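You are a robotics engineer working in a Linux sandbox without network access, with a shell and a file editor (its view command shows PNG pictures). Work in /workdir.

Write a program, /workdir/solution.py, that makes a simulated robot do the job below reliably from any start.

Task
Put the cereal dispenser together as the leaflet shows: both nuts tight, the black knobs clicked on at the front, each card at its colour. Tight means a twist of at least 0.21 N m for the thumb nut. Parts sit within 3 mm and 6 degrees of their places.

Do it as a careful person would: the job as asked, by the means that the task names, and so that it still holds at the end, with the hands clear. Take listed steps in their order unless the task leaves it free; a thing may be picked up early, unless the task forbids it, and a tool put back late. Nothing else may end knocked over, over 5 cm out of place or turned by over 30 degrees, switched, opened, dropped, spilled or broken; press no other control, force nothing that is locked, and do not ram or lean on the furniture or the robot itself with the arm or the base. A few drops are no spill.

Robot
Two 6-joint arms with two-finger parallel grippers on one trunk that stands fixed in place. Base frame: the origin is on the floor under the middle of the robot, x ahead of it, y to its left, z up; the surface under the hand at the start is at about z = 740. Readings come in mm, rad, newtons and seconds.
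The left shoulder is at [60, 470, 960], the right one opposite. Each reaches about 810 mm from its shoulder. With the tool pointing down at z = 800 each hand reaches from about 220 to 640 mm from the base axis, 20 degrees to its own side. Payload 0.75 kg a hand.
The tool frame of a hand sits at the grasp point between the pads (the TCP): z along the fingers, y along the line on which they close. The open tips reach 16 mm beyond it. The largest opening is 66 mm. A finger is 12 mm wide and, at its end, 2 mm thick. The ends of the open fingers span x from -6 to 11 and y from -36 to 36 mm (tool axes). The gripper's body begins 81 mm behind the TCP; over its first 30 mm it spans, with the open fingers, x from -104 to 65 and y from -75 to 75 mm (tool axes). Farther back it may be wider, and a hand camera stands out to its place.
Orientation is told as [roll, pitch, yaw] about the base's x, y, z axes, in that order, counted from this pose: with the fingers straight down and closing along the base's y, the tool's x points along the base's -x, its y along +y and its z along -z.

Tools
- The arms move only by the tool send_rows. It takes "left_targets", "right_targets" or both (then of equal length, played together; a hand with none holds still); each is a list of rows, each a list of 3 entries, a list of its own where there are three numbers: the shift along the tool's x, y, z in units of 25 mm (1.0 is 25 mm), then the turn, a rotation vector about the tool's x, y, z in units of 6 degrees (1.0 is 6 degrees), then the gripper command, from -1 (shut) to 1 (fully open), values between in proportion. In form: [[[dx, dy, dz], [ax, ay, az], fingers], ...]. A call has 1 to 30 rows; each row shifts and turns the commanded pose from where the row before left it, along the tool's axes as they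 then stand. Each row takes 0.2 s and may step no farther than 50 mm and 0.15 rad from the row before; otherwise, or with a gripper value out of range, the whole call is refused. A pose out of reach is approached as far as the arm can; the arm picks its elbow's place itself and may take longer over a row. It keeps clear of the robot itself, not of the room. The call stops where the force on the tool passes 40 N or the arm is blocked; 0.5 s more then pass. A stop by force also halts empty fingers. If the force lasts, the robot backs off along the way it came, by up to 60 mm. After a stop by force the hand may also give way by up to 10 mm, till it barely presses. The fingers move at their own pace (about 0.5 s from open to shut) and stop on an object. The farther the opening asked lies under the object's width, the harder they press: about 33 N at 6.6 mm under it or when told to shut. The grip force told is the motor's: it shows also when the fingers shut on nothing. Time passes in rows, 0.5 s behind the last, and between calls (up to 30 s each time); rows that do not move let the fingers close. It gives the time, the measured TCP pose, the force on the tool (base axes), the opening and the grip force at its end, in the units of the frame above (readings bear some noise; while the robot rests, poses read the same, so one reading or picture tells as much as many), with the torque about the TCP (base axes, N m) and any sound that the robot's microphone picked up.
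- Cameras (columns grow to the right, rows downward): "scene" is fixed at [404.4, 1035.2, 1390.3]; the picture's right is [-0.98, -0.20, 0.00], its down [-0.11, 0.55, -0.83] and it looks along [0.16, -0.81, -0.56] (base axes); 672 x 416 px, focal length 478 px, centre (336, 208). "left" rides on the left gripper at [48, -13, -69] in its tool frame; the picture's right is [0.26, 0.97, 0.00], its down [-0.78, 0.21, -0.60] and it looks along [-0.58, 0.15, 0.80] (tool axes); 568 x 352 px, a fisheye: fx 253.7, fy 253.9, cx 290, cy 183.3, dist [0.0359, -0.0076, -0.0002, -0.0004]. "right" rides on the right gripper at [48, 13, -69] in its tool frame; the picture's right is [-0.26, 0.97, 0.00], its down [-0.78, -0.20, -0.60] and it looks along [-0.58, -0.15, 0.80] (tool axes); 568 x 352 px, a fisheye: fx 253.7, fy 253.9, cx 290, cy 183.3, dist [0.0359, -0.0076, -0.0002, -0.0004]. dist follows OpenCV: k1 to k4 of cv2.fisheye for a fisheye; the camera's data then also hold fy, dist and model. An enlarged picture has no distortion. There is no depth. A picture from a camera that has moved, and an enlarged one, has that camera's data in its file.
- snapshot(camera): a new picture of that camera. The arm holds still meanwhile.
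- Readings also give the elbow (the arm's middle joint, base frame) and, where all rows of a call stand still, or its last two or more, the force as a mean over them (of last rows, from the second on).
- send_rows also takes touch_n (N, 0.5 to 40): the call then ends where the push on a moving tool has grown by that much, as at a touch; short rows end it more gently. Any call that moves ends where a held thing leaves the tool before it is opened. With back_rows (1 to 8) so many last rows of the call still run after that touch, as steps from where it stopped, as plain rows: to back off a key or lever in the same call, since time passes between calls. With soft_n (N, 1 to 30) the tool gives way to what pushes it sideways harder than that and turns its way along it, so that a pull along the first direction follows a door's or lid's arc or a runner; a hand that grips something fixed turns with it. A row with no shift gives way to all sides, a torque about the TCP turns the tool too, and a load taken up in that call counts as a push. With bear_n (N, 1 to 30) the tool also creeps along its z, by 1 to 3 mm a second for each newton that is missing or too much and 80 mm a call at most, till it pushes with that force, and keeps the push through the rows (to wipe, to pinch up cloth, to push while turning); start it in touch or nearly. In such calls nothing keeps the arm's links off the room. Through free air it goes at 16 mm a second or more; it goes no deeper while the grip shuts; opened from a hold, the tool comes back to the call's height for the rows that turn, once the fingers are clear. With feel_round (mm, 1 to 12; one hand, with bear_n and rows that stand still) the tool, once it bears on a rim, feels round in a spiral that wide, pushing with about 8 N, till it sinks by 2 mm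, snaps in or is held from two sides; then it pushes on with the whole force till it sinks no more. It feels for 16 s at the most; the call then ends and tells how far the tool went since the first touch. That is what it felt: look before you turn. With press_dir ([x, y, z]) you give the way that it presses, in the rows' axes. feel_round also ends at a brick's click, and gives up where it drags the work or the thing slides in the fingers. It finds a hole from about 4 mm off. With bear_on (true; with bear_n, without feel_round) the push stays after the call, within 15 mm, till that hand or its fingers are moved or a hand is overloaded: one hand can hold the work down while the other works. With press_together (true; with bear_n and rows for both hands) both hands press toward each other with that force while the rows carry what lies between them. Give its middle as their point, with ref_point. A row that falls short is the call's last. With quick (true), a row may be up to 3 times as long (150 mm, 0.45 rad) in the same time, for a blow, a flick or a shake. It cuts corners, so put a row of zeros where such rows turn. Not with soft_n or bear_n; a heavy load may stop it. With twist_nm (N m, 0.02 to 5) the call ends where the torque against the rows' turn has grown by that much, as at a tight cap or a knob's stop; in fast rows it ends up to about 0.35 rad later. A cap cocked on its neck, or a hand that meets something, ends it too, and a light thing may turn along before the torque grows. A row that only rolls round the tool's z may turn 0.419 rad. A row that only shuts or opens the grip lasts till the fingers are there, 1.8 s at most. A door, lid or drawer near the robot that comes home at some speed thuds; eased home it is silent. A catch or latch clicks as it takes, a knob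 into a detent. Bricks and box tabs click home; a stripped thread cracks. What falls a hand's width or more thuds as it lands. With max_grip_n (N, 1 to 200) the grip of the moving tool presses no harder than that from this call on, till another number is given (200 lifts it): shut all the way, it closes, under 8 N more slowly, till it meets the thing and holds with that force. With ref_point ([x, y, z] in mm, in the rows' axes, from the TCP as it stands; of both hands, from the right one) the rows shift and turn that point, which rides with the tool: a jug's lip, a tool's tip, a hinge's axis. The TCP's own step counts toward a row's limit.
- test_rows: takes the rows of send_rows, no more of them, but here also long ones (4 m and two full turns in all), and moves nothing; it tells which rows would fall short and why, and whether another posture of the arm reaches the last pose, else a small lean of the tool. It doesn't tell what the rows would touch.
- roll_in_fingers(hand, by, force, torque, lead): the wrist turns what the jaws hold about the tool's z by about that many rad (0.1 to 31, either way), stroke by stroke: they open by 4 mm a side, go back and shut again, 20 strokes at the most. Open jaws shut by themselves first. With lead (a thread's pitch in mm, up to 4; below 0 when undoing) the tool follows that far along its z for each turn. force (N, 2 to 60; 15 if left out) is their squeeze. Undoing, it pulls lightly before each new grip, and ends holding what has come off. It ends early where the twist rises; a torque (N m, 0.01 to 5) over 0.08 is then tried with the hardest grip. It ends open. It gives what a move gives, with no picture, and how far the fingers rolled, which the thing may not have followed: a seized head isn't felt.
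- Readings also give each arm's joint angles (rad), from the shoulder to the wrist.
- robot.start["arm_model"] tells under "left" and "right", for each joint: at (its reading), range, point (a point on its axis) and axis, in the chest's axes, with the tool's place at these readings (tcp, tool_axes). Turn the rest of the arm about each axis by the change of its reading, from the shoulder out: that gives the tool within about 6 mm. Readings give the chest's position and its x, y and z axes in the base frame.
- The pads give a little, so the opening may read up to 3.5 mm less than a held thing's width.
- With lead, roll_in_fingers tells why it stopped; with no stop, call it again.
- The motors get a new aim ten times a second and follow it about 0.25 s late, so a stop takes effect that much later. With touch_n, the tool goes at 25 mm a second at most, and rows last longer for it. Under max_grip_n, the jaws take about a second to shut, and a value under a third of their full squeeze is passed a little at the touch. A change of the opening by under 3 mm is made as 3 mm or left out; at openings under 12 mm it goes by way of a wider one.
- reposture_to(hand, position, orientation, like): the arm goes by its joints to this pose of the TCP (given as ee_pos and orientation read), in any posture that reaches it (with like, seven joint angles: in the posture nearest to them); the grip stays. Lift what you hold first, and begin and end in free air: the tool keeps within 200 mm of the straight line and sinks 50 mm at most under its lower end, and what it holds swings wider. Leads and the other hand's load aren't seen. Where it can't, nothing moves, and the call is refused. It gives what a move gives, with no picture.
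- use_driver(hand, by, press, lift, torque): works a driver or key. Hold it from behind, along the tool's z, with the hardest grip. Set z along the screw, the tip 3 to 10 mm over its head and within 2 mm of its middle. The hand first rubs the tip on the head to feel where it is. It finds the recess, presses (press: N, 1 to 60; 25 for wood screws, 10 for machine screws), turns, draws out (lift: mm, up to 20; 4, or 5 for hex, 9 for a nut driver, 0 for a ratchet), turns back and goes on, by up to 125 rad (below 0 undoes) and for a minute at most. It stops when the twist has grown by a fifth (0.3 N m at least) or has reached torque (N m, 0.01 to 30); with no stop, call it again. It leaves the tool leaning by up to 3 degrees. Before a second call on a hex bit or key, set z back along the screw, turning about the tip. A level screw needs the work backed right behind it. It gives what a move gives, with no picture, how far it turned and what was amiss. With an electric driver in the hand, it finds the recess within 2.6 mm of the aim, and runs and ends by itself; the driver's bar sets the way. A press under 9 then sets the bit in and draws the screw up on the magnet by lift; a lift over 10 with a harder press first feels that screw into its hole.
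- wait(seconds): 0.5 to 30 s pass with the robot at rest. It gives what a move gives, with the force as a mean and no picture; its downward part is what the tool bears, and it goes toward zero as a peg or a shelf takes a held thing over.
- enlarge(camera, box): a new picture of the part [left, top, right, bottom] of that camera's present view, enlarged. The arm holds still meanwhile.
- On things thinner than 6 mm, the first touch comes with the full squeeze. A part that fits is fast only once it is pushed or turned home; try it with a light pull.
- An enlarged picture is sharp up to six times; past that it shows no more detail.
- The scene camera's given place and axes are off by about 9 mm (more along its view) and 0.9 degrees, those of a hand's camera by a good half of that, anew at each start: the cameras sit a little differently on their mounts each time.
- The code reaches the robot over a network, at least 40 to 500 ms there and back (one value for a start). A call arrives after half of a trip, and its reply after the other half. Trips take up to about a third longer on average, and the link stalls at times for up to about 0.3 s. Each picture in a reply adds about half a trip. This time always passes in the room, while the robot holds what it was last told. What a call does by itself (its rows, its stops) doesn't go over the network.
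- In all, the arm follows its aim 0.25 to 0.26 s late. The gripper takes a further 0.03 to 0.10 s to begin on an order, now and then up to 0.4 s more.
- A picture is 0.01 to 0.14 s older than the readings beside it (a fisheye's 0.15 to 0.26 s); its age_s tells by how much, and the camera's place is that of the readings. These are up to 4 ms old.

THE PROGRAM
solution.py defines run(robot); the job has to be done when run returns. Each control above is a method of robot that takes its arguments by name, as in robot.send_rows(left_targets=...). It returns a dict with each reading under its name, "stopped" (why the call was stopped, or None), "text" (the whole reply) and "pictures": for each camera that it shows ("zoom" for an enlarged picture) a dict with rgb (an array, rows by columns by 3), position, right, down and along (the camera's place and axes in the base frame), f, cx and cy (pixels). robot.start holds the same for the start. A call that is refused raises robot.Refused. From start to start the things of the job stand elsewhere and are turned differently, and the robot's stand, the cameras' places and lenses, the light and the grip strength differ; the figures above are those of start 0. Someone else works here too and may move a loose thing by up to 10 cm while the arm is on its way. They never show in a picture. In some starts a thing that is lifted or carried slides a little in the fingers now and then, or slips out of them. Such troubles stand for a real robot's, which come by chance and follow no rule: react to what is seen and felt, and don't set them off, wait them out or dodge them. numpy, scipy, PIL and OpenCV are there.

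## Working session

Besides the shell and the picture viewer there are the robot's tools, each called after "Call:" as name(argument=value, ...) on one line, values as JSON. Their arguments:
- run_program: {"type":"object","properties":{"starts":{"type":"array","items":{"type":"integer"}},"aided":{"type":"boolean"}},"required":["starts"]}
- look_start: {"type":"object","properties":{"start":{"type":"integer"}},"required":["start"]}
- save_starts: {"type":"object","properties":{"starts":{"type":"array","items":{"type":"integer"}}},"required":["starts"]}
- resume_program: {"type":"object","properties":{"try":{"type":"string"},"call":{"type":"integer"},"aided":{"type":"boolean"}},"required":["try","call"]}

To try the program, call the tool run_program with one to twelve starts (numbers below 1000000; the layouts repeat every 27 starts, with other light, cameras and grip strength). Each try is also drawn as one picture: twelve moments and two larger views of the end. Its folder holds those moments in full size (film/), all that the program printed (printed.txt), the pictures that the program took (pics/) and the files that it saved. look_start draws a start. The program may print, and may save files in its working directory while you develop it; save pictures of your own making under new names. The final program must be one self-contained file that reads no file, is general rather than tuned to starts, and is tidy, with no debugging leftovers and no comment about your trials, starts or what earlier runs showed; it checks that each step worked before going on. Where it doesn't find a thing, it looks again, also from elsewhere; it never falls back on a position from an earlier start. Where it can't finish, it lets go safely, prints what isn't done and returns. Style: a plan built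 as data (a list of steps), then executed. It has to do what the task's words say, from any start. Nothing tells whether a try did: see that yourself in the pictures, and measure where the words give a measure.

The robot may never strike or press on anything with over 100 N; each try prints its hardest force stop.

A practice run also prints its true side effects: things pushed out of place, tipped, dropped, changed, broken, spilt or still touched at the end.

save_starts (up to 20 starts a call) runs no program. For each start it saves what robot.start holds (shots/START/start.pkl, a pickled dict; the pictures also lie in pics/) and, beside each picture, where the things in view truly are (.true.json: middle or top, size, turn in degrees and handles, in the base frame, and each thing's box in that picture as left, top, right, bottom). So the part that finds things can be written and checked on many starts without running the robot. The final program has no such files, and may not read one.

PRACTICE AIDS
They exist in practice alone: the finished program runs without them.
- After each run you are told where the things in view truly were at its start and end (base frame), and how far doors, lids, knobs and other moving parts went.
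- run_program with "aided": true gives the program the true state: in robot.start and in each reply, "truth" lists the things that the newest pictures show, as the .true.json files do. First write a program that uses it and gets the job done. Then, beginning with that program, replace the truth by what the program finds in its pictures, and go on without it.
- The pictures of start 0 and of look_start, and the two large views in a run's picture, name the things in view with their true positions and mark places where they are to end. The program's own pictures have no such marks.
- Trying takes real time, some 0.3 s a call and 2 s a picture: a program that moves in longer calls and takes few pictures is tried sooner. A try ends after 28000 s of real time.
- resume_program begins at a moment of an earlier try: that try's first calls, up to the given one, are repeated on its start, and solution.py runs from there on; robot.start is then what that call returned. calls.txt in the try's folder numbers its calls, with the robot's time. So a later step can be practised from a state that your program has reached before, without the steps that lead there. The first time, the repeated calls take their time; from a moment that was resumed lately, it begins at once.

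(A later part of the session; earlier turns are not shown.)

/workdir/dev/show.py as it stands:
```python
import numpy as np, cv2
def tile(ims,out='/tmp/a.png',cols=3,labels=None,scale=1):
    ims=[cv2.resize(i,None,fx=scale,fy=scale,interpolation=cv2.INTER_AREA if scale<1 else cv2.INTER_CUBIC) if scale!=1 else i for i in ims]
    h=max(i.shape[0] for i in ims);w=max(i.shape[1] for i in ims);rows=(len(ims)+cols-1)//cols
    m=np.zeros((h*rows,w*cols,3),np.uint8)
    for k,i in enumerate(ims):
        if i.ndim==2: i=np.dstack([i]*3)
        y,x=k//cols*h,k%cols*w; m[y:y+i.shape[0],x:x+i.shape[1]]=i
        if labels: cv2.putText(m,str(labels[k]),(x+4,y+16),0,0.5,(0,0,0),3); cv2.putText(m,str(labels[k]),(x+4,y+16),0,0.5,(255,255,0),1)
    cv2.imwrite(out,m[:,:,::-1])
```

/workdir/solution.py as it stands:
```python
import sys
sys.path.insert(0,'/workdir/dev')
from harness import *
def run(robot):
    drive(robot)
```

```bash
cd /workdir; cat src/j_moves.py
```

```text
# ------------------------------------------------------------------------------------------------
# Taking and putting.
# ------------------------------------------------------------------------------------------------

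SEEN = 0.33         # the match from which a thing counts as seen where it is believed to be


class Moved(Trouble):
    """A thing was not where it was believed to be, and has been found again."""


def make_sure_of(w, thing):
    """Look from elsewhere for a thing that wasn't seen, and raise Moved unless it is where it was."""
    before = thing.T
    find_again(w, thing, thing.middle)
    length, turn = apart(before, thing.T)
    if max(length, turn * thing.kind.shape.radius) > 8:
        raise Moved(f"the {thing.kind.name} has been moved")


def pad_pose(arm):
    return arm.T @ pose(PAD)


def approach(w, arm, thing, grip):
    """Come over the thing, make sure of where it is, come down round it and close the fingers."""
    make_room(w, arm, [arm.solve(thing.T @ grip.before)])
    over = shifted(thing.T @ grip.before, grip.lift * UP)
    travel(w, arm, over, grip.opening)
    anchor = thing.parent if thing.kind is CARD and thing.parent else thing
    steady(w, arm, [anchor])
    if anchor.parent is None:
        w.loosen(anchor, 1.5 * ON_TABLE[0], 80 / anchor.kind.shape.radius * ON_TABLE[1])
    point = apply(thing.T, (apply(grip.pose, PAD)[0] / 2, 0, 10)) if thing.kind is STAND else thing.middle
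    matches, views = observe(w, list(dict.fromkeys([anchor, thing])), point, thing.kind.shape.radius + 10, [arm, None])
    if matches[0] < SEEN:
        make_sure_of(w, anchor)
        travel(w, arm, over, grip.opening)
    elif thing.kind.shape.marks and thing.parent is None:
        T = right_way_round([w.recall(view) for view in views], thing.kind, thing.T, w.bodies([thing]))
        if apart(T, thing.T)[1] > 1:
            w.rest(thing, T, 1, 1)
            raise Moved(f"the {thing.kind.name} stands the other way round")
    T = thing.T @ grip.before
    slide(arm, shifted(T, (grip.lift - 19) * UP), 80)
    arm.settle(shifted(T, (grip.lift - 19) * UP), 1.2, tries=2)
    slide(arm, shifted(T, 1.5 * UP), 50, learn=False)
    if arm.T[2, 3] - T[2, 3] > 6.5:
        raise Trouble(f"the fingers didn't get down round the {thing.kind.name}")
    miss = arm.settle(T, 0.8, PAD, tries=2)
    width = arm.grip(0)
    note("gripped", thing.kind.name, arm.side, "tilt", grip.tilt, "miss", round(miss, 1), "width", width, "of", grip.width, arm.squeeze)  #dbg
    if not holding(arm, grip):
        raise Trouble(f"the fingers missed the {thing.kind.name}")


def holding(arm, grip):
    return max(0.8, grip.width - 5.5) < arm.width < grip.width + 3.5


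def take(w, arm, thing, grip):
    """Take the thing and lift it out of where it is."""
    if arm.held is thing:
        return
    approach(w, arm, thing, grip)
    depth = thing.seat.depth if thing.seat else 11 * (thing.kind is CARD)
    w.put(thing, arm, arm.T @ inv(grip.pose), 0.2, 0.2)
    w.loosen(thing, (1.2, 0.4, 1.2), (1.5, 2, 1.5 + apart(grip.pose, grip.before)[1] / DEG / 4), pad_pose(arm))
    arm.held, thing.grip, thing.seat = thing, grip, None
    slide(arm, shifted(arm.T, (depth + 25) * UP), 50, learn=False)
    check_hold(w, arm, [arm, None])


def check_hold(w, arm, cameras, also=(), point=None, radius=None):
    """Make sure that the thing is in the fingers, and see how it sits there."""
    thing = arm.held
    if not holding(arm, thing.grip):
        raise Trouble(f"the {thing.kind.name} has slipped out")
    w.loosen(thing, (1.5, 0.1, 1.5), (0.7, 3.5, 0.7), pad_pose(arm))
    point, radius = (thing.middle, thing.kind.shape.radius + 5) if point is None else (point, radius)
    matches, _ = observe(w, [*also, thing], point, radius, cameras)
    note("in hand", thing.kind.name, (twist_of(thing.local @ thing.grip.pose, PAD) * [1, 1, 1, 57, 57, 57]).round(1), np.round(matches, 2))  #dbg
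    return matches


def believe_seated(w, thing, T):
    seat = thing.seat
    w.put(thing, seat.base, T, (0.7 * seat.play, 0.7 * seat.play, 0.3), (0.4, 0.4, 40 * seat.play / thing.kind.shape.radius))


def let_go(w, arm, seat):
    """Open the fingers, believe the thing to be in the seat, and draw the hand away."""
    thing = arm.held
    narrow = thing.kind is WHEEL and seat.base      # deep in the chute or wide open, the fingers would wedge
    if narrow and offset(thing, seat)[2] < 4:
        slide(arm, holding_at(thing, seat, 5, offset(thing, seat)[:2] / 2), 25, learn=False)
    arm.grip(arm.width + 4 if narrow else thing.grip.opening)
    arm.held = None
    if seat.base is None:
        w.rest(thing, thing.T, 1.5, 2)
    else:
        thing.seat = seat
        believe_seated(w, thing, seat.T)
    slide(arm, shifted(arm.T, thing.grip.lift * seat.T[:3, 2]), 70, learn=False)


def set_down(w, arm, spot):
    """Stand the thing in the hand on the table."""
    thing = arm.held
    make_room(w, arm, [arm.solve(spot.T @ thing.grip.pose)])
    travel(w, arm, spot.out(22) @ inv(thing.local))
    check_hold(w, arm, [arm])
    slide(arm, spot.out(6) @ inv(thing.local), 60)
    slide(arm, spot.out(-1.5) @ inv(thing.local), 25, learn=False)
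    let_go(w, arm, spot)
    observe(w, [thing], thing.middle, thing.kind.shape.radius + 10, [arm, None])


def offset(thing, seat):
    """How the thing stands to its seat: a twist in the seat's axes. A wheel may stand at any turn."""
    if thing.kind is WHEEL:
        return twist_of(inv(seat.T) @ thing.T, HUB) * [1, 1, 1, 1, 0, 1]
    return twist_of(inv(seat.T) @ thing.T, np.zeros(3))


def check_fit(w, arm, seat, cameras):
    """See how the thing in the hand stands to its seat."""
    thing, stand = arm.held, w.of(STAND)[0]
    w.loosen(stand, 0.5 * ON_TABLE[0], 0.2 * ON_TABLE[1])
    point = apply(seat.out(seat.depth), thing.kind.shape.middle * [1, 1, 0.3])
    matches = check_hold(w, arm, cameras, list(dict.fromkeys([stand, seat.base])), point, thing.kind.shape.radius + 25)
    if max(matches[:-1]) < 0.25:
        find_again(w, stand, stand.middle)
        raise Moved("the stand has been moved")
    note("check fit", thing.kind.name, (offset(thing, seat) * [1, 1, 1, 57, 57, 57]).round(2))  #dbg
    return offset(thing, seat)


def holding_at(thing, seat, out, aside=(0, 0)):
    """The tool's pose at which the thing in it is that far out of its seat and aside."""
    return seat.out(out) @ pose((*aside, 0)) @ inv(thing.local)


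def line_up(w, arm, seat, cameras, out):
    """Hold the thing that far out of its seat, as exactly in line with it as the cameras can tell."""
    for _ in range(3):
        check_fit(w, arm, seat, cameras)
        T = holding_at(arm.held, seat, out)
        length, turn = apart(arm.T, T)
        if length < 5 and turn < 1.5 * DEG:
            break
        slide(arm, T, 40)


def sink(arm, seat):
    """Lower the thing onto its seat, and on into it if it enters. Tells how far out of its seat it ends."""
    thing, entered = arm.held, seat.depth - min(3.5, 0.65 * seat.depth)
    for _ in range(2):
        arm.lower(offset(thing, seat)[2] - entered + 2.5)
        note("lowered", (offset(thing, seat) * [1, 1, 1, 57, 57, 57]).round(2), arm.force)  #dbg
        if offset(thing, seat)[2] < entered:
            return push_in(arm, seat, offset(thing, seat)[:2] / 2, max(0.5, seat.short - 2))
    return offset(thing, seat)[2]


def push_in(arm, seat, aside, till):
    """Move the thing straight into its seat, bit by bit, while it goes. Tells how far out of its seat it ends."""
    thing, held_up = arm.held, 0
    while held_up < 2:
        before = offset(thing, seat)[2]
        aim = max(till - 3.5, before - 7)
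        slide(arm, holding_at(thing, seat, aim - 2 * held_up, aside), 25, learn=False)
        note("sink", round(aim, 1), (offset(thing, seat) * [1, 1, 1, 57, 57, 57]).round(2), arm.force)  #dbg
        if offset(thing, seat)[2] < till:
            break
        held_up = held_up + 1 if offset(thing, seat)[2] > before - 1.5 else 0
    return offset(thing, seat)[2]


def is_seated(thing, seat, short=0.0):
    miss = offset(thing, seat)
    raised = miss[2] + 100 * abs(miss[4]) * (thing.kind is PAN)     # the pan may catch on the rim with one end
    return raised < short + min(3.0, 0.5 * seat.depth) and norm(miss[:2]) < 3.5 and norm(miss[3:5]) < 3.5 * DEG


def spots(count, spacing=0.6):
    """Points that spread evenly and ever farther round the origin."""
    return [spacing * math.sqrt(k) * np.array([math.cos(2.4 * k), math.sin(2.4 * k)]) for k in range(count)]


def poise(arm, seat, spot):
    thing = arm.held
    miss = arm.poise(holding_at(thing, seat, seat.depth, spot), thing.local[:3, 3],
                     thing.kind.shape.bounds[1][:2].max() if thing.kind.period else 5)
    note("poised", spot, round(miss, 1), (offset(thing, seat) * [1, 1, 1, 57, 57, 57]).round(2))  #dbg


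def fingers_fit(arm, seat, out):
    """Whether the fingers stay off what the thing in them is to sit on, when it is that far out of its seat."""
    T = inv(seat.base.T) @ holding_at(arm.held, seat, out)
    return seat.base.kind.shape.distance(apply(T, jaws_shape(2 * round(arm.width / 2)).skin(7))).min() > 0


def peck(w, arm, seat, cameras):
    """Bring the thing down on spots ever farther round its seat, till it goes in."""
    thing = arm.held
    for k, spot in enumerate(spots(18)):
        if k % 3 == 0:
            line_up(w, arm, seat, cameras, seat.depth + 5)
            if not fingers_fit(arm, seat, seat.short + 2.5):
                raise Trouble(f"the {thing.kind.name} sits too deep in the fingers")
        poise(arm, seat, spot)
        if sink(arm, seat) < seat.short + min(5, 0.7 * seat.depth):
            check_fit(w, arm, seat, cameras)
            if is_seated(thing, seat, seat.short):
                return
        out = offset(thing, seat)[2]
        if out < seat.depth - 6:
            slide(arm, holding_at(thing, seat, seat.depth + 5, offset(thing, seat)[:2]), 25, learn=False)
        else:
            arm.lower(out - seat.depth - 5, learn=True)
    raise Trouble(f"the {thing.kind.name} didn't go into its place")


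def bring_over(w, arm, seat):
    """Carry the thing in the hand over its seat, and have the other hand watch. Gives the cameras to look with."""
    thing = arm.held
    travel(w, arm, holding_at(thing, seat, seat.depth + 18))
    watching = watch(w, w.other(arm), seat.out(seat.depth)[:3, 3], arm.solve(seat.T @ thing.grip.pose))
    return [arm, None] + [w.other(arm)] * watching


def confirm(w, arm, thing, cameras):
    """See that the thing that was let go sits in its seat. If it doesn't, learn where it is and raise Trouble."""
    seat, stand, radius = thing.seat, w.of(STAND)[0], thing.kind.shape.radius
    for slack in (1.5, 5.0, 5.0):
        w.put(thing, seat.base, seat.T, slack, 40 * slack / radius)
        if thing.kind is WHEEL:
            w.loosen(thing, 0, 15 * FORWARD, thing.T @ pose(HUB))
        w.loosen(stand, slack / 3 * ON_TABLE[0], slack / 8 * ON_TABLE[1])
        match = observe(w, list(dict.fromkeys([stand, seat.base, thing])), thing.middle, radius + 15 * slack, cameras)[0][-1]
        note("placed", thing.kind.name, (offset(thing, seat) * [1, 1, 1, 57, 57, 57]).round(2), round(match, 2))  #dbg
        if match >= SEEN and (thing.kind is KNOB or is_seated(thing, seat, 2.0 * (thing.kind is NUT))):
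            believe_seated(w, thing, blend(seat.T, thing.T, 1.0 if thing.kind is WHEEL else 0.5))
            thing.done = True
            return
        if slack < 2:
            watch(w, arm, thing.middle)
    if match < SEEN:
        with contextlib.suppress(Trouble):
            find_again(w, thing, thing.middle)
    if match < SEEN and thing.seat:     # it was seen seated in the hand, and lies nowhere else
        believe_seated(w, thing, seat.T)
        thing.missing, thing.done = False, True
        return
    raise Trouble(f"the {thing.kind.name} doesn't sit in its place")


def insert(w, arm, seat):
    """Put the thing in the hand into its seat."""
    thing = arm.held
    cameras = bring_over(w, arm, seat)
    peck(w, arm, seat, cameras)
    let_go(w, arm, seat)
    confirm(w, arm, thing, cameras)


def free_up(w, thing, keep_out=()):
    """The ways of taking the thing. If there is none, neighbours that keep the hands from it are set aside first."""
    if not can_take(w, thing):
        near = loose_near(w, thing, 150)[:5]
        group = next((group for count in (1, 2) for group in itertools.combinations(near, count) if can_take(w, thing, group)), ())
        note("free up", thing.kind.name, [other.kind.name for other in group])  #dbg
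        for other in group:
            set_aside(w, other, [*keep_out, circle(thing.middle, thing.kind.shape.radius + 70)[:, :2]])
    return holds(w, thing)


def set_aside(w, thing, keep_out, spared=()):
    """Put the thing down outside these polygons; smaller ones may have to make way. Tells whether there was a place."""
    lesser = [other for other in loose_near(w, thing, math.inf)
              if other.kind.shape.radius < thing.kind.shape.radius and other not in spared and thing.parent is None]
    ways = holds(w, thing)
    direct = way_aside(w, thing, ways, keep_out, lesser=lesser)
    way = direct or way_aside(w, thing, easy_holds(w, thing), keep_out, lesser=lesser)
    note("aside", thing.kind.name, way and (round(way[0], 1), way[1].side, way[2].tilt, way[3].T[:2, 3].round(), [t.kind.name for t in way[4]], bool(direct)))  #dbg
    if not ways or not way:
        return False
    _, arm, grip, spot, first = way
    if first:
        for other in first:
            set_aside(w, other, [*keep_out, thing.kind.footprint(spot.T)], spared)
        return set_aside(w, thing, keep_out, [*spared, *first])
    if direct:
        take(w, arm, thing, grip)
    elif way_aside(w, thing, ways, seat=spot):
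        arm, spot = fetch(w, thing, spot)
    else:
        return False
    set_down(w, arm, spot)
    return True


def fetch(w, thing, seat):
    """Get the thing into a hand in a grip that serves the seat, by way of the table if need be."""
    for _ in range(4):
        ways = free_up(w, thing)
        if not ways:
            raise Trouble(f"the {thing.kind.name} is out of reach")
        direct = next(iter(seating_ways(w, thing, ways[:120], seat)), None)
        penalty = math.inf if (thing.parent, thing.grip) in thing.failed[-1:] else 0
        aside = None if direct and (direct[0] + penalty < 5 or thing.kind is CARD) else way_aside(w, thing, ways, seat=seat)
        note("ways", thing.kind.name, len(ways), *[way and (round(way[0], 1), way[1].side, way[2].tilt, way[3].T[:2, 3].round()) for way in (direct, aside)])  #dbg
        if direct and (aside is None or direct[0] + penalty < aside[0] + 0.5):
            _, arm, grip, seat = direct
            take(w, arm, thing, grip)
            return arm, seat
        aside = aside or way_aside(w, thing, ways)
        if aside is None:
            break
        take(w, aside[1], thing, aside[2])
        set_down(w, aside[1], aside[3])
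    raise Trouble(f"no grip on the {thing.kind.name} serves its place")
```

```bash
cd /workdir; cat src/k_stand.py src/l_nuts.py src/m_knobs.py
```

```text
# ------------------------------------------------------------------------------------------------
# Bringing the stand within reach of both hands. It is too heavy to lift, so it is drawn by its posts.
# ------------------------------------------------------------------------------------------------

HOME = np.array([430.0, 0.0, -math.pi / 2])      # x, y and yaw
HOME_PLAY = np.array([14.0, 18.0, 4 * DEG])
TRAIL = 230.0       # how far behind the drawn post the stand pivots


def post_of(states, k):
    """Where a post is, for stands at (x, y, yaw), as complex numbers."""
    return states[..., 0] + 1j * states[..., 1] + np.exp(1j * states[..., 2]) * (k * POST + 1j * AXIS)


def trailing(states, k, goals, steps):
    """The stand's (x, y, yaw) while a post is drawn straight to each goal, and the angle to the pull at first."""
    start = post_of(states, k)[..., None]
    way, share = goals[..., None] - start, np.linspace(0, 1, steps)
    first = wrap(states[..., 2:] + (k < 0) * math.pi - np.angle(way))
    yaw = states[..., 2:] + 2 * np.arctan(np.tan(first / 2) * np.exp(-np.abs(way) * share / TRAIL)) - first
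    centre = start + way * share - np.exp(1j * yaw) * (k * POST + 1j * AXIS)
    return np.stack([centre.real, centre.imag, yaw], -1), np.abs(first[..., 0])


def from_home(states):
    return np.abs(np.concatenate([states[..., :2] - HOME[:2], wrap(states[..., 2:] - HOME[2])], -1)) / HOME_PLAY


class Obstacles:
    """Which things, as bits, a stand at some (x, y, yaw) would come near. Bit 0 is for the table's edge."""
    GRID, TURNS = Grid(5.0), 60

    def __init__(self, w, stand, things):
        blank = np.zeros(self.GRID.size, np.int32)
        self.bits = np.array([self.GRID.paint(blank + 1, w.table, 0)] * self.TURNS)
        margins = [np.clip(gap(stand.footprint, thing.footprint) - 8, -4, 18) for thing in things]
        edges = [np.array(side) for side in zip(w.table, np.roll(w.table, 1, 0))]
        nearby = [(edge, -30, 1) for edge in edges] + [(t.footprint, m, 2 << k) for k, (t, m) in enumerate(zip(things, margins))]
        for turn, bits in enumerate(self.bits):
            for polygon, margin, bit in nearby:
                corners = rect(143 + margin, 65 + margin, 0) @ rz(turn * math.pi / self.TURNS).T
                bits |= self.GRID.paint(blank.copy(), (polygon[:, None] + corners[:, :2]).reshape(-1, 2), bit)

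    def __call__(self, states):
        cells = self.GRID.cells(states)
        return self.bits[np.rint(states[..., 2] / math.pi * self.TURNS).astype(int) % self.TURNS, cells[..., 0], cells[..., 1]]


def plan_drags(w, stand, fixed, ruled_out):
    """Drags that bring the stand home with little to clear away: (post, states on the way, things in the way).

    The first is unlike those that are ruled out, which are given as (post, last state)."""
    things = [thing for thing in w.things if thing is not stand and thing.parent is None]
    obstacles = Obstacles(w, stand, things)
    barred = 1 + sum(2 << k for k, thing in enumerate(things) if thing in fixed)
    shoulders = np.array([complex(*arm.shoulder[:2]) for arm in w.arms])
    steps = (np.array([50, 100, 170])[:, None] * np.exp(2j * math.pi * np.arange(16) / 16)).ravel()
    beside_home = (np.array([-8, 0, 25])[:, None] + 1j * np.array([0, -12, 12, -28, 28, -50, 50, -80, 80, -120, 120])).ravel()
    states, costs, plans = np.array([[*stand.T[:2, 3], yaw_of(stand.T)]]), np.zeros(1), [[]]
    met, best = obstacles(HOME[None]) & ~barred, (math.inf, None)
    for depth in range(9):
        options = []
        for k in (-1, 1):
            posts = post_of(states, k)[:, None]
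            goals = np.hstack([posts + steps, posts * 0 + post_of(HOME, k) + beside_home])
            paths, angles = trailing(states[:, None], k, goals, 14)
            far = np.maximum(np.abs(goals[..., None] - shoulders), np.abs(posts[..., None] - shoulders)).min(-1)
            bits = np.bitwise_or.reduce(obstacles(paths[:, :, 1:]), axis=2)
            turns, lengths = np.abs(paths[:, :, -1, 2] - paths[:, :, 0, 2]), np.abs(goals - posts)
            good = (far < 705) & (bits & barred == 0) & (turns < 1.1) & (lengths > 8) & ((angles < 2.0) | (lengths < 40))
            for post, state in ruled_out if depth == 0 else ():
                good &= (post != k) | (np.abs(np.angle((goals - posts) * np.conj(post_of(state, k) - posts))) > 0.6)
            cost = costs[:, None] + 1 + lengths / 400 + np.maximum(0, far - 640) / 100 + np.maximum(0, angles - 1.7)
            options.append((np.nonzero(good)[0], np.full(good.sum(), k), paths[good], bits[good], cost[good]))
        source, post, paths, bits, cost = (np.concatenate(column) for column in zip(*options))
        ends, met_now = paths[:, -1], met[source] | bits
        total = cost + 2.0 * np.bitwise_count(met_now)
        miss = from_home(ends).max(1)
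        left = sum(np.abs(post_of(ends, k) - post_of(HOME, k)) for k in (-1, 1)) / 150 + np.abs(wrap(ends[:, 2] - HOME[2]))
        order = np.argsort(total + np.where(miss < 0.75, 0.3 * miss, 1 + left))
        order = order[np.sort(np.unique(np.rint(ends[order] / [14, 14, 0.1]), axis=0, return_index=True)[1])][:300]
        plans = [plans[source[i]] + [(post[i], paths[i], bits[i])] for i in order]
        states, costs, met = ends[order], cost[order], met_now[order]
        arrived = [(total[i] + 0.3 * miss[i], plan) for i, plan in zip(order, plans) if miss[i] < 0.75]
        best = min([best] + arrived, key=lambda option: option[0])
        if not len(order) or total[order].min() + 1 > best[0]:
            break
    if best[1] is None:
        raise Trouble("no way was found to bring the stand within reach")
    return [(k, path, [thing for i, thing in enumerate(things) if bits & (2 << i)]) for k, path, bits in best[1]]


def way_to_drag(w, stand, k, states, gone=()):
    """How a hand can draw the stand by a post through these (x, y, yaw), or some: (arm, grip, path), or None."""
    poses, options = [on_table(*state) for state in states], []
    rooms = {arm: Room(w, arm, gone=[stand, *gone], alone=True) for arm in w.arms}
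    for cost, arm, grip in each_hold(w, stand, gone):
        if apply(grip.pose, PAD)[0] * k > 0:
            path = [arm.solve(shifted(T @ grip.pose, 2 * UP), SPARE) for T in poses]
            count = next((i for i, q in enumerate(path) if q is None or np.abs(q - path[max(0, i - 1)]).max() > 0.5
                          or (i % 2 and not rooms[arm].clear(q, grip.opening))), len(path))
            last = taking(arm, poses[count - 1], grip) if count > 3 else None
            if last is not None:
                ends = [T @ grip.pose for T in (poses[0], poses[count - 1])]
                across = unit(ends[1][:3, 3] - ends[0][:3, 3]) @ ends[0][:3, 1]      # a pull along the fingers may slip
                options.append((cost + last + len(path) - count - 3 * abs(across), arm, grip, path[:count]))
    return cheapest(options)[0][1:] if options else None


def make_way(w, stand, k, states, swept):
    """Set aside a thing that keeps the hands from this drag. Tells whether that could be done."""
    for thing in loose_near(w, stand, 200):
        if way := way_to_drag(w, stand, k, states, [thing]):
            points = np.vstack([part for q in way[2] for part in Room(w, way[0]).points(q, WIDE)])
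            if set_aside(w, thing, [*swept, points[points[:, 2] < TABLE + TALLEST + 10, :2]]):
                return True
    return False


def drag(w, stand, arm, grip, path):
    """Take hold of a post and draw the stand along the path."""
    make_room(w, arm, path[::3] + path[-1:])
    approach(w, arm, stand, grip)
    note("drag", arm.side, len(path), grip.tilt, arm.tool(path[0])[:2, 3].round(), arm.tool(path[-1])[:2, 3].round())  #dbg
    length = apart(arm.tool(path[0]), arm.tool(path[-1]))[0]
    lag = np.zeros(3)
    for piece in np.array_split(path[1:], min(len(path) - 1, 1 + length // 30)) + [path[-1:]]:
        ahead = [arm.solve(shifted(arm.tool(q), lag)) for q in piece]
        if any(q is None for q in ahead) or arm.follow(ahead, 50, learn=False, start=arm.goal) or not holding(arm, grip):
            break
        lag = np.clip(lag + 0.8 * (arm.tool(piece[-1]) - arm.T)[:3, 3] * [1, 1, 0], -25, 25)
        note("  dragging", (twist_of(arm.T @ inv(arm.tool(piece[-1])), arm.T[:3, 3]) * [1, 1, 1, 57, 57, 57]).round(1), lag.round(), arm.force, arm.width)  #dbg
    slipped = 0.0 if holding(arm, grip) else 35.0
    arm.follow([arm.q], 30, learn=False, start=arm.goal)
    T = arm.T @ inv(grip.pose)
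    T = blend(T, stand.T, min(0.7, slipped / (1 + apart(T, stand.T)[0])))
    arm.grip(grip.opening)
    note("  let go", (twist_of(arm.T @ inv(T @ grip.pose), arm.T[:3, 3]) * [1, 1, 1, 57, 57, 57]).round(1))  #dbg
    w.rest(stand, T, 6 + slipped / 3, 0.5)
    w.loosen(stand, 0, 5 * ON_TABLE[1], stand.T @ pose(apply(grip.pose, PAD) * [1, 1, 0]))
    slide(arm, shifted(arm.T, grip.lift * UP), 80, learn=False)
    if observe(w, [stand], stand.middle, 190, [None, arm], starts=64)[0][0] < 0.45:
        find_again(w, stand, stand.middle)
    note("dragged to", stand.T[:2, 3], round(yaw_of(stand.T) / DEG, 1), "hand said", T[:2, 3], round(yaw_of(T) / DEG, 1))  #dbg


def bring_stand(w):
    stand = w.of(STAND)[0]
    fixed, ruled_out = w.of(LEAFLET) + w.of(RACK), []
    for _ in range(40):
        held = [arm.held for arm in w.arms if arm.held]
        if from_home(np.array([*stand.T[:2, 3], yaw_of(stand.T)])).max() < 1:
            return
        drags = plan_drags(w, stand, fixed, ruled_out)
        note("drags", *[(int(k), (path[-1] * [1, 1, 57]).round(), [t.kind.name for t in things]) for k, path, things in drags])  #dbg
        k, states, in_the_way = drags[0]
        swept = [[apply(on_table(*state), rect(143 + more, 65 + more, 0))[:, :2] for _, path, _ in drags for state in path[1:]]
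                 for more in (15, 8)]
        if held or in_the_way:
            thing = max(held or in_the_way, key=lambda thing: thing.kind.shape.radius)
            if not (free_up(w, thing, swept[0]) and any(set_aside(w, thing, polygons) for polygons in swept)):
                fixed = fixed + [thing]
        elif way := way_to_drag(w, stand, k, states):
            drag(w, stand, *way)
            ruled_out = []
        elif not make_way(w, stand, k, states, swept[0]):
            ruled_out.append((k, states[-1]))
    raise Trouble("the stand didn't get to its place")
# ------------------------------------------------------------------------------------------------
# Screwing a thumb nut down, stroke by stroke, and measuring the twist that it ends with.
# ------------------------------------------------------------------------------------------------

STROKE = 7 * math.pi / 8        # how far the wrist rolls either way from its middle
FREE_RUN = 2 * math.pi * THREAD / PITCH - 1.6       # how far a nut is sure to turn before it meets the bridge
TWIST = 0.28        # N m, beyond the wrist's own friction


def round_nut(nut, yaw):
    """The tool's pose with the nut between the pads."""
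    R = nut.parent.T[:3, :3] @ aimed(yaw - yaw_of(nut.parent.T))
    return pose(apply(nut.T, (0, 0, 10)) - R @ CENTRED, R)


def take_hold(w, arm, nut):
    """With the open fingers round the nut, wind the wrist back, centre it anew and grip."""
    arm.jog(np.zeros(6), learn=False)
    arm.roll(-STROKE - arm.sign * arm.aim[5], 0.41)
    w.loosen(nut.parent, ON_TABLE[0], 0.4 * ON_TABLE[1])
    if max(observe(w, [nut.parent, *w.of(BRIDGE), nut], nut.middle, 45, [arm, None])[0][1:]) < 0.35:
        raise Trouble("the nut was not seen on its stud")
    T = round_nut(nut, yaw_of(arm.T @ pose(R=DOWN)))
    miss = twist_of(inv(T) @ arm.T, CENTRED)
    if norm(miss[:2]) > 1 or abs(miss[2]) > 1.5 or norm(miss[3:5]) > 1.3 * DEG:
        arm.poise(T, CENTRED, 5, tolerance=0.6, tries=4)
        arm.lower(arm.T[2, 3] - T[2, 3])
    if not 24 < arm.grip(0) < 30:
        raise Trouble("the fingers missed the nut")
    arm.lower(0.6)
    note("hold nut", (twist_of(inv(T) @ arm.T, CENTRED) * [1, 1, 1, 57, 57, 57]).round(1), arm.width, arm.squeeze, "turned", round(nut.turned, 2))  #dbg


def stroke(arm, nut, felt):
    """Turn the nut on till the stroke ends, it is tight or the fingers slip. Gives the most twist that it took.

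    Near the end it goes in small steps, and the torques felt after them are added to the list."""
    start, twist, biting = arm.T, 0.0, 0
    while (left := STROKE - arm.sign * arm.aim[5]) > 0.05:
        before, step = arm.q[5], min(left, max(0.07, FREE_RUN - nut.turned))
        stopped = arm.roll(step, 0.3, **({"twist_nm": 0.22} if step > 0.3 else {}))
        turn = min(arm.sign * (arm.q[5] - before), FREE_RUN + 1.6 - nut.turned)
        nut.turned, nut.local = nut.turned + turn, nut.local @ pose((0, 0, -PITCH * turn / 2 / math.pi))
        if step < 0.1:
            felt.append(-arm.torque @ arm.T[:3, 2])
            twist = max(twist, felt[-1] - np.clip(np.median(felt[:9]), 0.05, 0.16))
            biting += twist > 0.1
        note("twist", round(step, 2), round(nut.turned, 2), round(-arm.torque @ arm.T[:3, 2], 2), round(twist, 2), arm.width, (twist_of(inv(start) @ arm.T, CENTRED)[:3]).round(1), level=2)  #dbg
        if stopped or twist >= TWIST or biting > 9 or norm((arm.T - start)[:2, 3]) > 3.5 or arm.width < 24:
            break
    return twist


def tighten(w, nut):
    """Screw down a nut that sits on its stud. Gives the twist that it was left with."""
    arm = w.nearer(nut.middle)
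    poses = [shifted(round_nut(nut, yaw), 30 * UP) for yaw in ALL_ROUND]
    reached = [(q, T) for T in poses if (q := arm.solve(T, SPARE)) is not None]
    if not reached:
        raise Trouble("the nut is out of reach")
    make_room(w, arm, [q for q, _ in reached[::2]])
    T = min(reached, key=lambda way: abs(arm.sign * way[0][5] + 2.4))[1]
    travel(w, arm, T, 44)
    w.loosen(nut.parent, ON_TABLE[0], 0.4 * ON_TABLE[1])
    observe(w, [nut.parent, *w.of(BRIDGE), nut], nut.middle, 70, [arm, None])
    slide(arm, shifted(round_nut(nut, yaw_of(T @ pose(R=DOWN))), 4 * UP), 50)
    twist, felt = 0.0, []
    for _ in range(12):
        take_hold(w, arm, nut)
        twist = max(twist, stroke(arm, nut, felt))
        arm.grip(44)
        note("stroke", round(twist, 2), round(nut.turned, 2))  #dbg
        if twist >= TWIST:
            break
    slide(arm, shifted(arm.T, 35 * UP), 70, learn=False)
    w.loosen(nut.parent, 2 * ON_TABLE[0], ON_TABLE[1])
    if twist < TWIST - 0.04:
        raise Trouble("the nut is not tight")
    return twist
# ------------------------------------------------------------------------------------------------
# Clicking a knob on: one hand slips it onto the shaft, the other holds against the shaft's far end.
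# ------------------------------------------------------------------------------------------------

STIFFNESS = np.array([160, 600, 450, 150, 200, 60]) * 1e3       # of the joints, in N mm per rad
SHAFT = 81.0


def slip_on(w, arm, seat, cameras):
    """Bring the knob up to spots ever farther round the shaft's end, till it slips on."""
    knob, heard = arm.held, arm.snaps
    for k, spot in enumerate(spots(12, 0.8)):
        if k % 3 == 0:
            line_up(w, arm, seat, cameras, seat.depth + 9)
        T = holding_at(knob, seat, seat.depth + 4, spot)
        slide(arm, T, 25)
        arm.settle(T, 0.6, knob.local[:3, 3], 3)
        note("before", spot, (offset(knob, seat) * [1, 1, 1, 57, 57, 57]).round(2))  #dbg
        out = push_in(arm, seat, spot, 4)
        if arm.snaps > heard or (out < 6 and check_fit(w, arm, seat, cameras)[2] < 7):
            return
        draw_off(arm, seat)
    raise Trouble("the knob didn't go onto its shaft")


def draw_off(arm, seat):
    slide(arm, holding_at(arm.held, seat, seat.depth + 11, offset(arm.held, seat)[:2]), 40, learn=False)


def backed_off(T, seat, by):
    """The pose of the propping tool that far from the shaft's end, and drawn back along its fingers."""
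    return shifted(T, by * unit(seat.inward - T[:3, 2]))


def propping(w, arm, seat):
    """The easiest pose of the tool at which the shut fingers meet the far end of the knob's shaft."""
    room, end = Room(w, arm), seat.out(SOCKET - SHAFT)[:3, 3]
    corners, ways = np.vstack(jaws_shape(0).hulls), []
    for swing, tilt, roll in itertools.product((14, 18, 23, 30, 40, 55), (90, 80, 70, 60, 45), ALL_ROUND):
        R = aimed(math.atan2(*seat.inward[1::-1]) + arm.sign * (90 + swing) * DEG, tilt * DEG) @ rz(roll)
        first = corners[np.argmin(corners @ R.T @ seat.inward)]
        T = pose(end - R @ first, R)
        cost = first[2] > 15 and strain(arm, [backed_off(T, seat, back) for back in (18, 0, 30)], room, 0)
        if cost and room.leeway(arm.solve(T), 0) > 35:
            ways.append((cost + 2 * (1 + R[:, 2] @ seat.inward), T))
    if not ways:
        raise Trouble("no hand gets behind the wheel")
    return cheapest(ways)[0][1]


def prop(w, arm, seat):
    """Set the shut fingers against the far end of the shaft."""
    local = inv(seat.T) @ propping(w, arm, seat)
    arm.grip(0)
    move(arm, route(w, arm, arm.solve(backed_off(seat.T @ local, seat, 30)), 0, 30), 220)
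    observe(w, [*w.of(STAND), seat.base], seat.base.middle, 70, [arm, None])
    slide(arm, backed_off(seat.T @ local, seat, 12), 40)
    near = seat.out(-7) @ local
    if arm.solve(near) is not None:
        slide(arm, near, 30)
        arm.settle(near, 1.0, tries=2)
    slide(arm, seat.T @ local, 25, learn=False)


def press_together(w, pushes):
    """Press with both hands, each its own way, harder and harder till a snap is heard. Tells whether one was."""
    starts, heard = {arm: arm.q for arm in pushes}, sum(arm.snaps for arm in pushes)
    yielding = {arm: arm.slopes(apply(arm.T, PAD))[:3, :6].T @ way / STIFFNESS for arm, way in pushes.items()}

    def slack():
        return {arm: arm.q + arm.lead(arm.q, np.zeros(6)) for arm in pushes}

    def send(aims, count):
        reply = w.robot.send_rows(**{f"{arm.side}_targets": arm.rows(np.linspace(arm.aim, aim, count + 1)[1:], arm.opening)
                                     for arm, aim in aims.items()})
        for arm in pushes:
            arm.read(reply)
            arm.way, arm.goal = np.zeros(6), arm.q
            if reply["stopped"]:
                arm.lose_aim()
        return reply["stopped"]

    aims = slack()
    for _ in range(13):
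        aims = {arm: aims[arm] + 3 * yielding[arm] + 0.6 * (starts[arm] - arm.q) * (np.arange(6) > 0) for arm in pushes}
        stopped = send(aims, 2)
        note("press", *[f"{arm.side} aim {(1000 * (arm.aim - arm.q)).round()} dx {(arm.T - arm.tool(starts[arm]))[:3, 3].round(1)} F {arm.force}" for arm in pushes], level=2)  #dbg
        if stopped or sum(arm.snaps for arm in pushes) > heard:
            break
    note("pressed", _, stopped)  #dbg
    send(slack(), 6)
    return sum(arm.snaps for arm in pushes) > heard


def press_home(w, arm, seat):
    """Have the other hand hold against the shaft while the knob is pressed on."""
    helper = w.other(arm)
    prop(w, helper, seat)
    clicked = any(press_together(w, {arm: seat.inward, helper: -seat.inward}) for _ in range(3))
    slide(helper, backed_off(helper.T, seat, 25), 50, learn=False)
    if not clicked:
        raise Trouble("the knob didn't click")


def click_on(w, arm, seat):
    """Click the knob in the hand onto its shaft, and leave the wheel in the middle of its chute."""
    knob, cameras, heard = arm.held, bring_over(w, arm, seat), arm.snaps
    try:
        slip_on(w, arm, seat, cameras)
        if arm.snaps == heard:
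            press_home(w, arm, seat)
    except Trouble:
        if arm.snaps == heard:
            draw_off(arm, seat)
            raise
    with contextlib.suppress(Trouble):
        check_fit(w, arm, seat, cameras)
        arm.settle(holding_at(knob, seat, 0), 0.8, knob.local[:3, 3], 2)
        note("centred", (offset(knob, seat) * [1, 1, 1, 57, 57, 57]).round(2))  #dbg
    let_go(w, arm, seat)
    confirm(w, arm, knob, cameras)
```

```bash
cd /workdir; cat src/n_steps.py; cat dev/harness.py; cat dev/build.py
```

```text
# ------------------------------------------------------------------------------------------------
# The steps, and the plan.
# ------------------------------------------------------------------------------------------------

LEFT, RIGHT, MIDDLE = -1, 1, 0


def seated(w, kind, side):
    """The part of this kind that is in its place on this side of the stand."""
    stand = w.of(STAND)[0]
    return stand if kind is STAND else next(
        (thing for thing in w.of(kind) if thing.done and (kind.count == 1 or apply(inv(stand.T), thing.middle)[0] * side > 0)), None)


def seat_for(w, kind, side):
    """Where a part belongs. It is told in the axes of the stand, from the part that it sits on."""
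    on, where, *sizes = {
        PAN: (STAND, (0, AXIS, 7), 7, 1.0, 1.2),
        CARD: (STAND, (side * STATION, SLOT, 8), 12, 0.5),
        BRIDGE: (STAND, (0, AXIS, POST_TOP), STUD_TOP - POST_TOP, 0.6),
        NUT: (STAND, (side * POST, AXIS, BRIDGE_TOP + THREAD), STUD_TOP - BRIDGE_TOP - THREAD, 0.1),
        CHUTE: (BRIDGE, (side * STATION, 0, CHUTE_FOOT - POST_TOP), 24, 0.5),
        WHEEL: (CHUTE, (0, -PADDLES, 35), 49, 1.5, 10.0),
        KNOB: (CHUTE, (0, -PADDLES - SHAFT / 2 + SOCKET, 55), SOCKET, 0.5),
        HOPPER: (CHUTE, (0, 0, 76), 8, 0.5),
        LID: (HOPPER, (0, 0, 98 - 7.7), 7.7, 1.5),
    }[kind]
    base = seated(w, on, side)
    turn = round(yaw_of(inv(base.T) @ w.of(STAND)[0].T) / (math.pi / 2)) * math.pi / 2
    return Seat(base, pose(R=rz(turn)) @ pose(where, rx(math.pi / 2 * (kind is KNOB))), *sizes)


def next_part(w, kind):
    """The part of this kind to fit next, and its seat: in the order and on the sides that are easiest on the whole."""
    parts = sorted((thing for thing in w.of(kind) if not thing.done), key=lambda thing: thing.parent is None)
    seats = [seat_for(w, kind, side) for side in ((LEFT, RIGHT) if kind.count > 1 else (MIDDLE,)) if not seated(w, kind, side)]
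    if len(parts) == 1:
        return parts[0], seats[0]
    ways = {thing: holds(w, thing)[:120] for thing in parts}

    def effort(thing, seat):
        direct = [way[0] for way in seating_ways(w, thing, ways[thing], seat)]
        return min(direct + [9 + norm(thing.middle - seat.T[:3, 3]) / 500])

    def in_all(order, places):
        with supposing(order[0], places[0].T):
            second = effort(order[1], places[1])
        return effort(order[0], places[0]) + second

    orders = [parts] if parts[0].parent else [parts, parts[::-1]]
    order, places = min(itertools.product(orders, [seats, seats[::-1]]), key=lambda choice: in_all(*choice))
    return order[0], places[0]


def fit_part(w, kind):
    (click_on if kind is KNOB else insert)(w, *fetch(w, *next_part(w, kind)))


def tighten_nut(w, side):
    print(f"A thumb nut is tight with {tighten(w, seated(w, NUT, side)):.2f} N m.")


def shades(w, things, points):
    """The colours at these points of each thing, on a scale that brightness shifts evenly."""
    middle = np.mean([apply(thing.T, spot).mean(0) for thing, spot in zip(things, points)], 0)
    views = [zoom(w, None, middle, 110)]
    for arm in sorted(w.arms, key=lambda arm: norm(arm.shoulder - middle)):
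        if not arm.held and watch(w, arm, middle):
            views = observe(w, list(dict.fromkeys(things)), middle, 100, [arm, None])[1]
            break
    for view in filter(None, views):
        colours = [w.recall(view).colour(apply(thing.T, spot), thing.body, w.bodies([thing])) for thing, spot in zip(things, points)]
        if all(colour is not None for colour in colours):
            note("colours", things[0].kind.name, view_name(w, view), *colours)  #dbg
            return np.log(np.array(colours) + 22)
    raise Trouble(f"the colours on the {things[0].kind.name} were not seen")


def match_cards(w):
    """Learn on which side of the stand each card belongs, from its colour and those of the labels."""
    across = np.linspace(-25, 25, 13)
    face = np.array(list(itertools.product(across, (-2.1, 2.1), (26, 30, 34, 38))))
    label = np.array(list(itertools.product(across, (-65.3,), (7.5, 9, 11, 13, 14.5))))
    cards = shades(w, w.of(CARD), [face, face])
    labels = shades(w, w.of(STAND) * 2, [label + (side * STATION, 0, 0) for side in (LEFT, RIGHT)])
    differences = [pair[0] - pair[1] - 0.7 * (pair[0] - pair[1]).mean() for pair in (cards, labels)]
    note("card differences", *differences)  #dbg
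    w.cards = dict(zip((LEFT, RIGHT), w.of(CARD)[::1 if differences[0] @ differences[1] > 0 else -1]))


def fit_card(w, side):
    insert(w, *fetch(w, w.cards[side], seat_for(w, CARD, side)))


def clear_hands(w):
    for arm in sorted(w.arms, key=lambda arm: -arm.T[2, 3]):
        travel(w, arm, parked(arm))


def look_over(w):
    """With the hands away, see that the parts which show are still in their places."""
    clear_hands(w)
    stand = w.of(STAND)[0]
    parts = [thing for thing in w.riding(stand) if thing.kind in (BRIDGE, LID)]
    w.loosen(stand, ON_TABLE[0], 0.4 * ON_TABLE[1])
    for thing in parts:
        w.loosen(thing, 1.0, 1.0)
    cameras = [None] + [arm for arm in w.arms if watch(w, arm, stand.middle + 120 * UP)]
    matches = observe(w, [stand, *parts], stand.middle + 90 * UP, 190, cameras)[0][1:]
    note("last look", np.round(matches, 2), *[(offset(t, t.seat) * [1, 1, 1, 57, 57, 57]).round(1) for t in parts])  #dbg
    clear_hands(w)
    for thing, match in zip(parts, matches):
        if match < SEEN or not is_seated(thing, thing.seat):
            raise Trouble(f"the {thing.kind.name} was not seen in its place")


def recover(w, trouble):
    """Get the hands out of whatever went wrong, and find again what has slipped out of them."""
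    for arm in w.arms:
        arm.rest()
        thing = arm.held
        if thing and holding(arm, thing.grip):
            if not isinstance(trouble, Moved):
                thing.failed += ((arm, thing.grip),)
            continue
        arm.held = None
        if arm.opening < 1:
            arm.grip(min(WIDE, arm.width + 16))
        if thing:
            w.rest(thing, thing.T, 3, 3).missing = True
    for thing in w.things:
        if thing.missing:
            find_again(w, thing, thing.middle)


@dataclass
class Step:
    name: str
    action: object
    details: tuple = ()


def both(name, action):
    return [Step(f"{word} {name}", action, (side,)) for word, side in (("left", LEFT), ("right", RIGHT))]


def two(name, kind):
    return [Step(f"{word} {name}", fit_part, (kind,)) for word in ("first", "second")]


PLAN = [
    Step("finding the parts", survey),
    Step("stand within reach", bring_stand),
    Step("crumb pan in its recess", fit_part, (PAN,)),
    Step("telling the cards' colours", match_cards),
    *both("card in its slot", fit_card),
    Step("bridge on the posts", fit_part, (BRIDGE,)),
    *two("thumb nut on its stud", NUT),
    *both("thumb nut tight", tighten_nut),
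    *two("chute in the bridge", CHUTE),
    *two("wheel in its chute", WHEEL),
    *two("knob clicked on", KNOB),
    *two("hopper on its chute", HOPPER),
    *two("lid on its hopper", LID),
    Step("last look, with the hands clear", look_over),
]


def perform(w, step):
    """Do a step, trying again after trouble. Tells whether it is done."""
    last = None
    for _ in range(8):
        try:
            if last:
                recover(w, last)
            step.action(w, *step.details)
            return True
        except (Trouble, w.robot.Refused) as trouble:
            print(f"{step.name}: {trouble}")
            last = trouble
            note("TROUBLE", step.name, trouble)  #dbg
    return False


def give_up(w):
    """Stand what the hands hold on the table, and take them away."""
    for arm in w.arms:
        with contextlib.suppress(Trouble, w.robot.Refused):
            way = arm.held and way_aside(w, arm.held, holds(w, arm.held))
            if way:
                set_down(w, arm, way[3])
    with contextlib.suppress(Trouble, w.robot.Refused):
        clear_hands(w)


def run(robot):
    w = World(robot)
    for k, step in enumerate(PLAN):
        if not perform(w, step):
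            give_up(w)
            print("Not done: " + "; ".join(step.name for step in PLAN[k:]))
            return
    print("The cereal dispenser is put together.")
from lib import *
import lib,io,traceback
class Counter:
    def __init__(s,robot,n0=0): s._r=robot; s.start=robot.start; s.Refused=robot.Refused; s.n=n0; s.t=0; s.truth=None
    def __getattr__(s,k):
        f=getattr(s._r,k)
        def g(**kw):
            r=f(**kw); s.n+=1; s.t=r.get('time',s.t)
            if r.get('truth'): s.truth=r['truth']
            if 'out of reach' in r['text']: note('SHORT',[l for l in r['text'].split('\n') if 'out of reach' in l])
            if r.get('stopped') or k=='roll_in_fingers' or 'ound' in r['text'].split('\n')[0]: note('CALL',k,r.get('stopped'),'|',' '.join(l for l in r['text'].split('\n') if not l.startswith(('left_','right_','chest','time')))[:300])
            if r.get('heard'): note('SOUND',k,repr(r['heard']))
            return r
        return g
KINDS={k:v for k,v in vars(lib).items() if isinstance(v,Kind)}
class P(pickle.Pickler):
    def persistent_id(s,o):
        if isinstance(o,Counter): return 'robot'
        if isinstance(o,Kind): return next((k for k,v in KINDS.items() if v is o),None)
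def save(w,name):
    P(open(name,'wb')).dump((w,w.robot.start))
def restore(name,robot):
    class U(pickle.Unpickler):
        def persistent_load(s,i): return robot if i=='robot' else KINDS[i]
    w,start=U(open(name,'rb')).load(); robot.start=start
    return w
def begin(robot,resume=None,n0=0):
    c=Counter(robot,n0); lib.DEV['robot']=c; lib.DEV['log']=open('log.txt','w',buffering=1)
    if resume: return restore(resume,c)
    c.start={k:v for k,v in robot.start.items()}
    return World(c)
import re
def brief(w): return ' '.join(f'{t.kind.name[:3]}{np.r_[t.T[:3,3]-[0,0,740],yaw_of(t.T)/DEG].round().astype(int).tolist()}'.replace(' ','') for t in w.things)
def drive(robot,upto=None,frm=None,after=None):
    """frm=(run, index of the last step done)"""
    start=re.search(r'start(\d+)',os.getcwd()).group(1); first=0
    if frm:
        f=glob.glob(f'/workdir/runs/{frm[0]:03d}_start{start}*/state_{frm[1]}_*.pkl')[0]; first=frm[1]+1
        w=begin(robot,f,int(f.rsplit('_',1)[1][:-4]))
    else: w=begin(robot)
    try:
        for k,step in list(enumerate(lib.PLAN))[first:upto]:
            note('STEP',k,step.name)
            if not perform(w,step): note('FAILED',k,step.name); break
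            save(w,f'state_{k}_{w.robot.n}.pkl')
            if k<2: note(brief(w))
        else:
            if after: after(w)
    except Exception: note('ERROR',traceback.format_exc())
    note('END',brief(w))
    if w.robot.truth: final(w)
    return w
def _case(w,things,views):
    for v in views:
        a=v.camera.parent
        if a and v.fisheye:
            d=apart(v.told,a.reading@w.mounts[a.side])
            if d[0]>.4: note('CREEP',a.side,round(d[0],2),round(d[1]*57,2),v.picture.get('age_s'))
    if not os.path.exists('/workdir/dev/KEEP'): return
    V=[(dict(v.picture,rgb=cv2.imencode('.jpg',v.rgb,[cv2.IMWRITE_JPEG_QUALITY,98,cv2.IMWRITE_JPEG_SAMPLING_FACTOR,cv2.IMWRITE_JPEG_SAMPLING_FACTOR_444])[1]),v.camera.parent) for v in views]
    P(open(f'case_{w.robot.n:04d}.pkl','wb')).dump((w,things,V))
lib.DEV['case']=_case
def case(f):
    class U(pickle.Unpickler):
        def persistent_load(s,i): return None if i=='robot' else KINDS[i]
    w,things,V=U(open(f,'rb')).load()
    return w,things,[w.view(dict(p,rgb=cv2.imdecode(p['rgb'],1)),a) for p,a in V]
_send=Arm.send
def _logged(s,rows,**o):
    q0=s.q; aim=s.aim; r=_send(s,rows,**o)
    pickle.dump(dict(n=s.robot.n,side=s.side,rows=len(rows),q0=q0,q=s.q,aim=aim,goal=s.goal,way=s.way.copy(),edges=s.edges.copy(),force=s.force,torque=s.reply[s.side+'_torque'],held=s.held and s.held.kind.name,by=[f.name for f in traceback.extract_stack()[-6:-1]],stopped=r,o=o),open('moves.pkl','ab'))
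    return r
Arm.send=_logged
def moves(d):
    f=open(f'/workdir/runs/{d}/moves.pkl','rb'); out=[]
    while True:
        try: out.append(pickle.load(f))
        except EOFError: return out
F=np.array([1,1,1,57,57,57])
def retry(w,fn):
    out=[]
    assert perform(w,Step('x',lambda w:out.append(fn())))
    return out[0]
def state(robot,run,k):
    start=re.search(r'start(\d+)',os.getcwd()).group(1)
    f=glob.glob(f'/workdir/runs/{run:03d}_start{start}*/state_{k}_*.pkl')[0]
    return begin(robot,f,int(f.rsplit('_',1)[1][:-4]))
def truth(w,*names): note('truth',*[(t['name'],t['centre'],t['yaw'],t['tilt'],t['foot_top_z']) for t in w.robot.truth or [] if any(n in t['name'] for n in names)])

def final(w):
    T=[]
    for cam in ('left','right','scene'):
        w.robot.snapshot(camera=cam); T+=[t for t in w.robot.truth if not any(t['name']==u['name'] and t['centre']==u['centre'] for u in T)]
    for box in ([250,150,450,300],):
        w.robot.enlarge(camera='scene',box=box); T+=[t for t in w.robot.truth if not any(t['name']==u['name'] and t['centre']==u['centre'] for u in T)]
    st=next(t for t in T if 'stand' in t['name']); R=rz(st['yaw']*DEG)
    note('FINAL',*[f"{t['name'].split()[-1]}{((np.array(t['centre'])-[*st['centre'][:2],740])@R).round().astype(int).tolist()}{int((t['yaw']-st['yaw']+45)%90-45)}/{t['tilt']}".replace(' ','') for t in sorted(T,key=lambda t:t['name']) if t is not st])
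import glob,re,ast,sys
HEAD='''"""Put the cereal dispenser together with two arms.

The parts are found by fitting their edges to the pictures. The same fits calibrate the arms and the
cameras, in one Kalman filter. The stand is drawn to where both hands reach it, and then the steps of
the leaflet follow, as listed in PLAN at the end of this file.
"""

'''
parts=[''.join(l for l in open(f) if not l.rstrip().endswith('#dbg')).strip('\n') for f in sorted(glob.glob('/workdir/src/[a-z]_*.py'))]
s=HEAD+'\n\n\n'.join(parts)+'\n'
ast.parse(s); assert not re.search(r'\bnote\(|DEV\b|dump_views|keep_case|#dbg',s)
open(sys.argv[1] if sys.argv[1:] else '/workdir/solution.py','w').write(s); print(s.count('\n'),'lines')
```

```bash
cd /workdir; cat dev/lib.py | head -60; timeout 500 python3 dev/fake.py 4 2>&1 | tail -20
```

```text
import os,glob,sys,pickle,time,json
os.environ['OPENBLAS_NUM_THREADS']='1'
for _f in sorted(glob.glob('/workdir/src/[a-z]_*.py')):
    exec(compile(open(_f).read(),_f,'exec'))
from show import tile
np.set_printoptions(precision=2,suppress=True,linewidth=160)
def overlay(view,bodies,others=(),col=(0,255,0),im=None,most=2500,up=1):
    if im is None: im=cv2.resize(view.rgb,None,fx=up,fy=up,interpolation=cv2.INTER_CUBIC) if up>1 else view.rgb.copy()
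    p,_=view.edge_points(bodies,others,most)
    if len(p):
        for u in np.rint((view.project(p)+.5)*up-.5).astype(int):
            if 0<=u[1]<im.shape[0] and 0<=u[0]<im.shape[1]: im[u[1],u[0]]=col
    return im
DEV={'robot':None,'log':None,'t0':time.time(),'pic':0}
def note(*a,level=1):
    r=DEV['robot']; line=(f'[{r.n} {r.t:.0f}s {time.time()-DEV["t0"]:.0f}w] ' if r else '')+('. ' if level>1 else '')+' '.join(map(str,a))
    if DEV['log']: DEV['log'].write(line+'\n')
    elif level<=DEV.get('level',1): print(line)
def view_name(w,v): return (v.camera.parent.side if v.camera.parent else 'scene')+('' if v.fisheye else 'Z')
def dump_views(w,views,name=None):
    if not DEV['log']: return
    ims=[]
    for v in views:
        if v is None: continue
        w.recall(v); im=(255*(v.rgb/255.)**.75).astype(np.uint8)
        for t in w.things: overlay(v,[t.body],w.bodies([t]),(255,0,255) if t.parent in w.arms else (0,255,0),im,most=500)
        ims.append(im if im.shape[1]<700 else cv2.resize(im,(672,416),interpolation=cv2.INTER_AREA))
    if ims: tile(ims,f'v{DEV["robot"].n:04d}_{name or "survey"}.jpg',4 if len(ims)>6 else 3)
def keep_case(w,things,views):
    if DEV.get('case'): DEV['case'](w,things,views)
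   drag left 14 50 [566. -21.] [ 453. -130.]
   drags (-1, array([427.,   0., -91.]), [])
   drag right 14 50 [386. 122.] [451. 130.]
   ways pan 19 (0.9, 'left', 20, array([447.,   0.])) None
   ways card 13 (1.2, 'right', 20, array([375.,  60.])) None
   ways card 12 (0.9, 'right', 0, array([372., -56.])) None
   ways bridge 9 (1.3, 'right', 20, array([447.,   0.])) None
   ways nut 39 (0.1, 'left', 0, array([450., 125.])) None
   ways nut 31 (0.4, 'right', 0, array([ 445., -125.])) None
   ways chute 317 (0.8, 'left', 10, array([449.,  58.])) None
   ways chute 375 (0.9, 'right', 10, array([446., -58.])) None
   ways wheel 3 (1.6, 'left', 10, array([439.,  58.])) None
   ways wheel 11 (1.8, 'right', 10, array([437., -58.])) None
   ways knob 63 (0.1, 'left', 0, array([411., -57.])) None
   ways knob 5 (1.2, 'right', 30, array([413.,  59.])) None
   ways hopper 421 (0.7, 'left', 20, array([449.,  58.])) None
   ways hopper 510 (0.7, 'right', 20, array([446., -58.])) None
   ways lid 109 (1.1, 'left', 30, array([449.,  58.])) None
   ways lid 156 (1.0, 'right', 20, array([446., -58.])) None
4 ok | drags 4 aside ['bridge', 'hopper', 'chute', 'wheel', 'knob'] free [] | staged [] max 1.8 10 s cpu 620 s
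```

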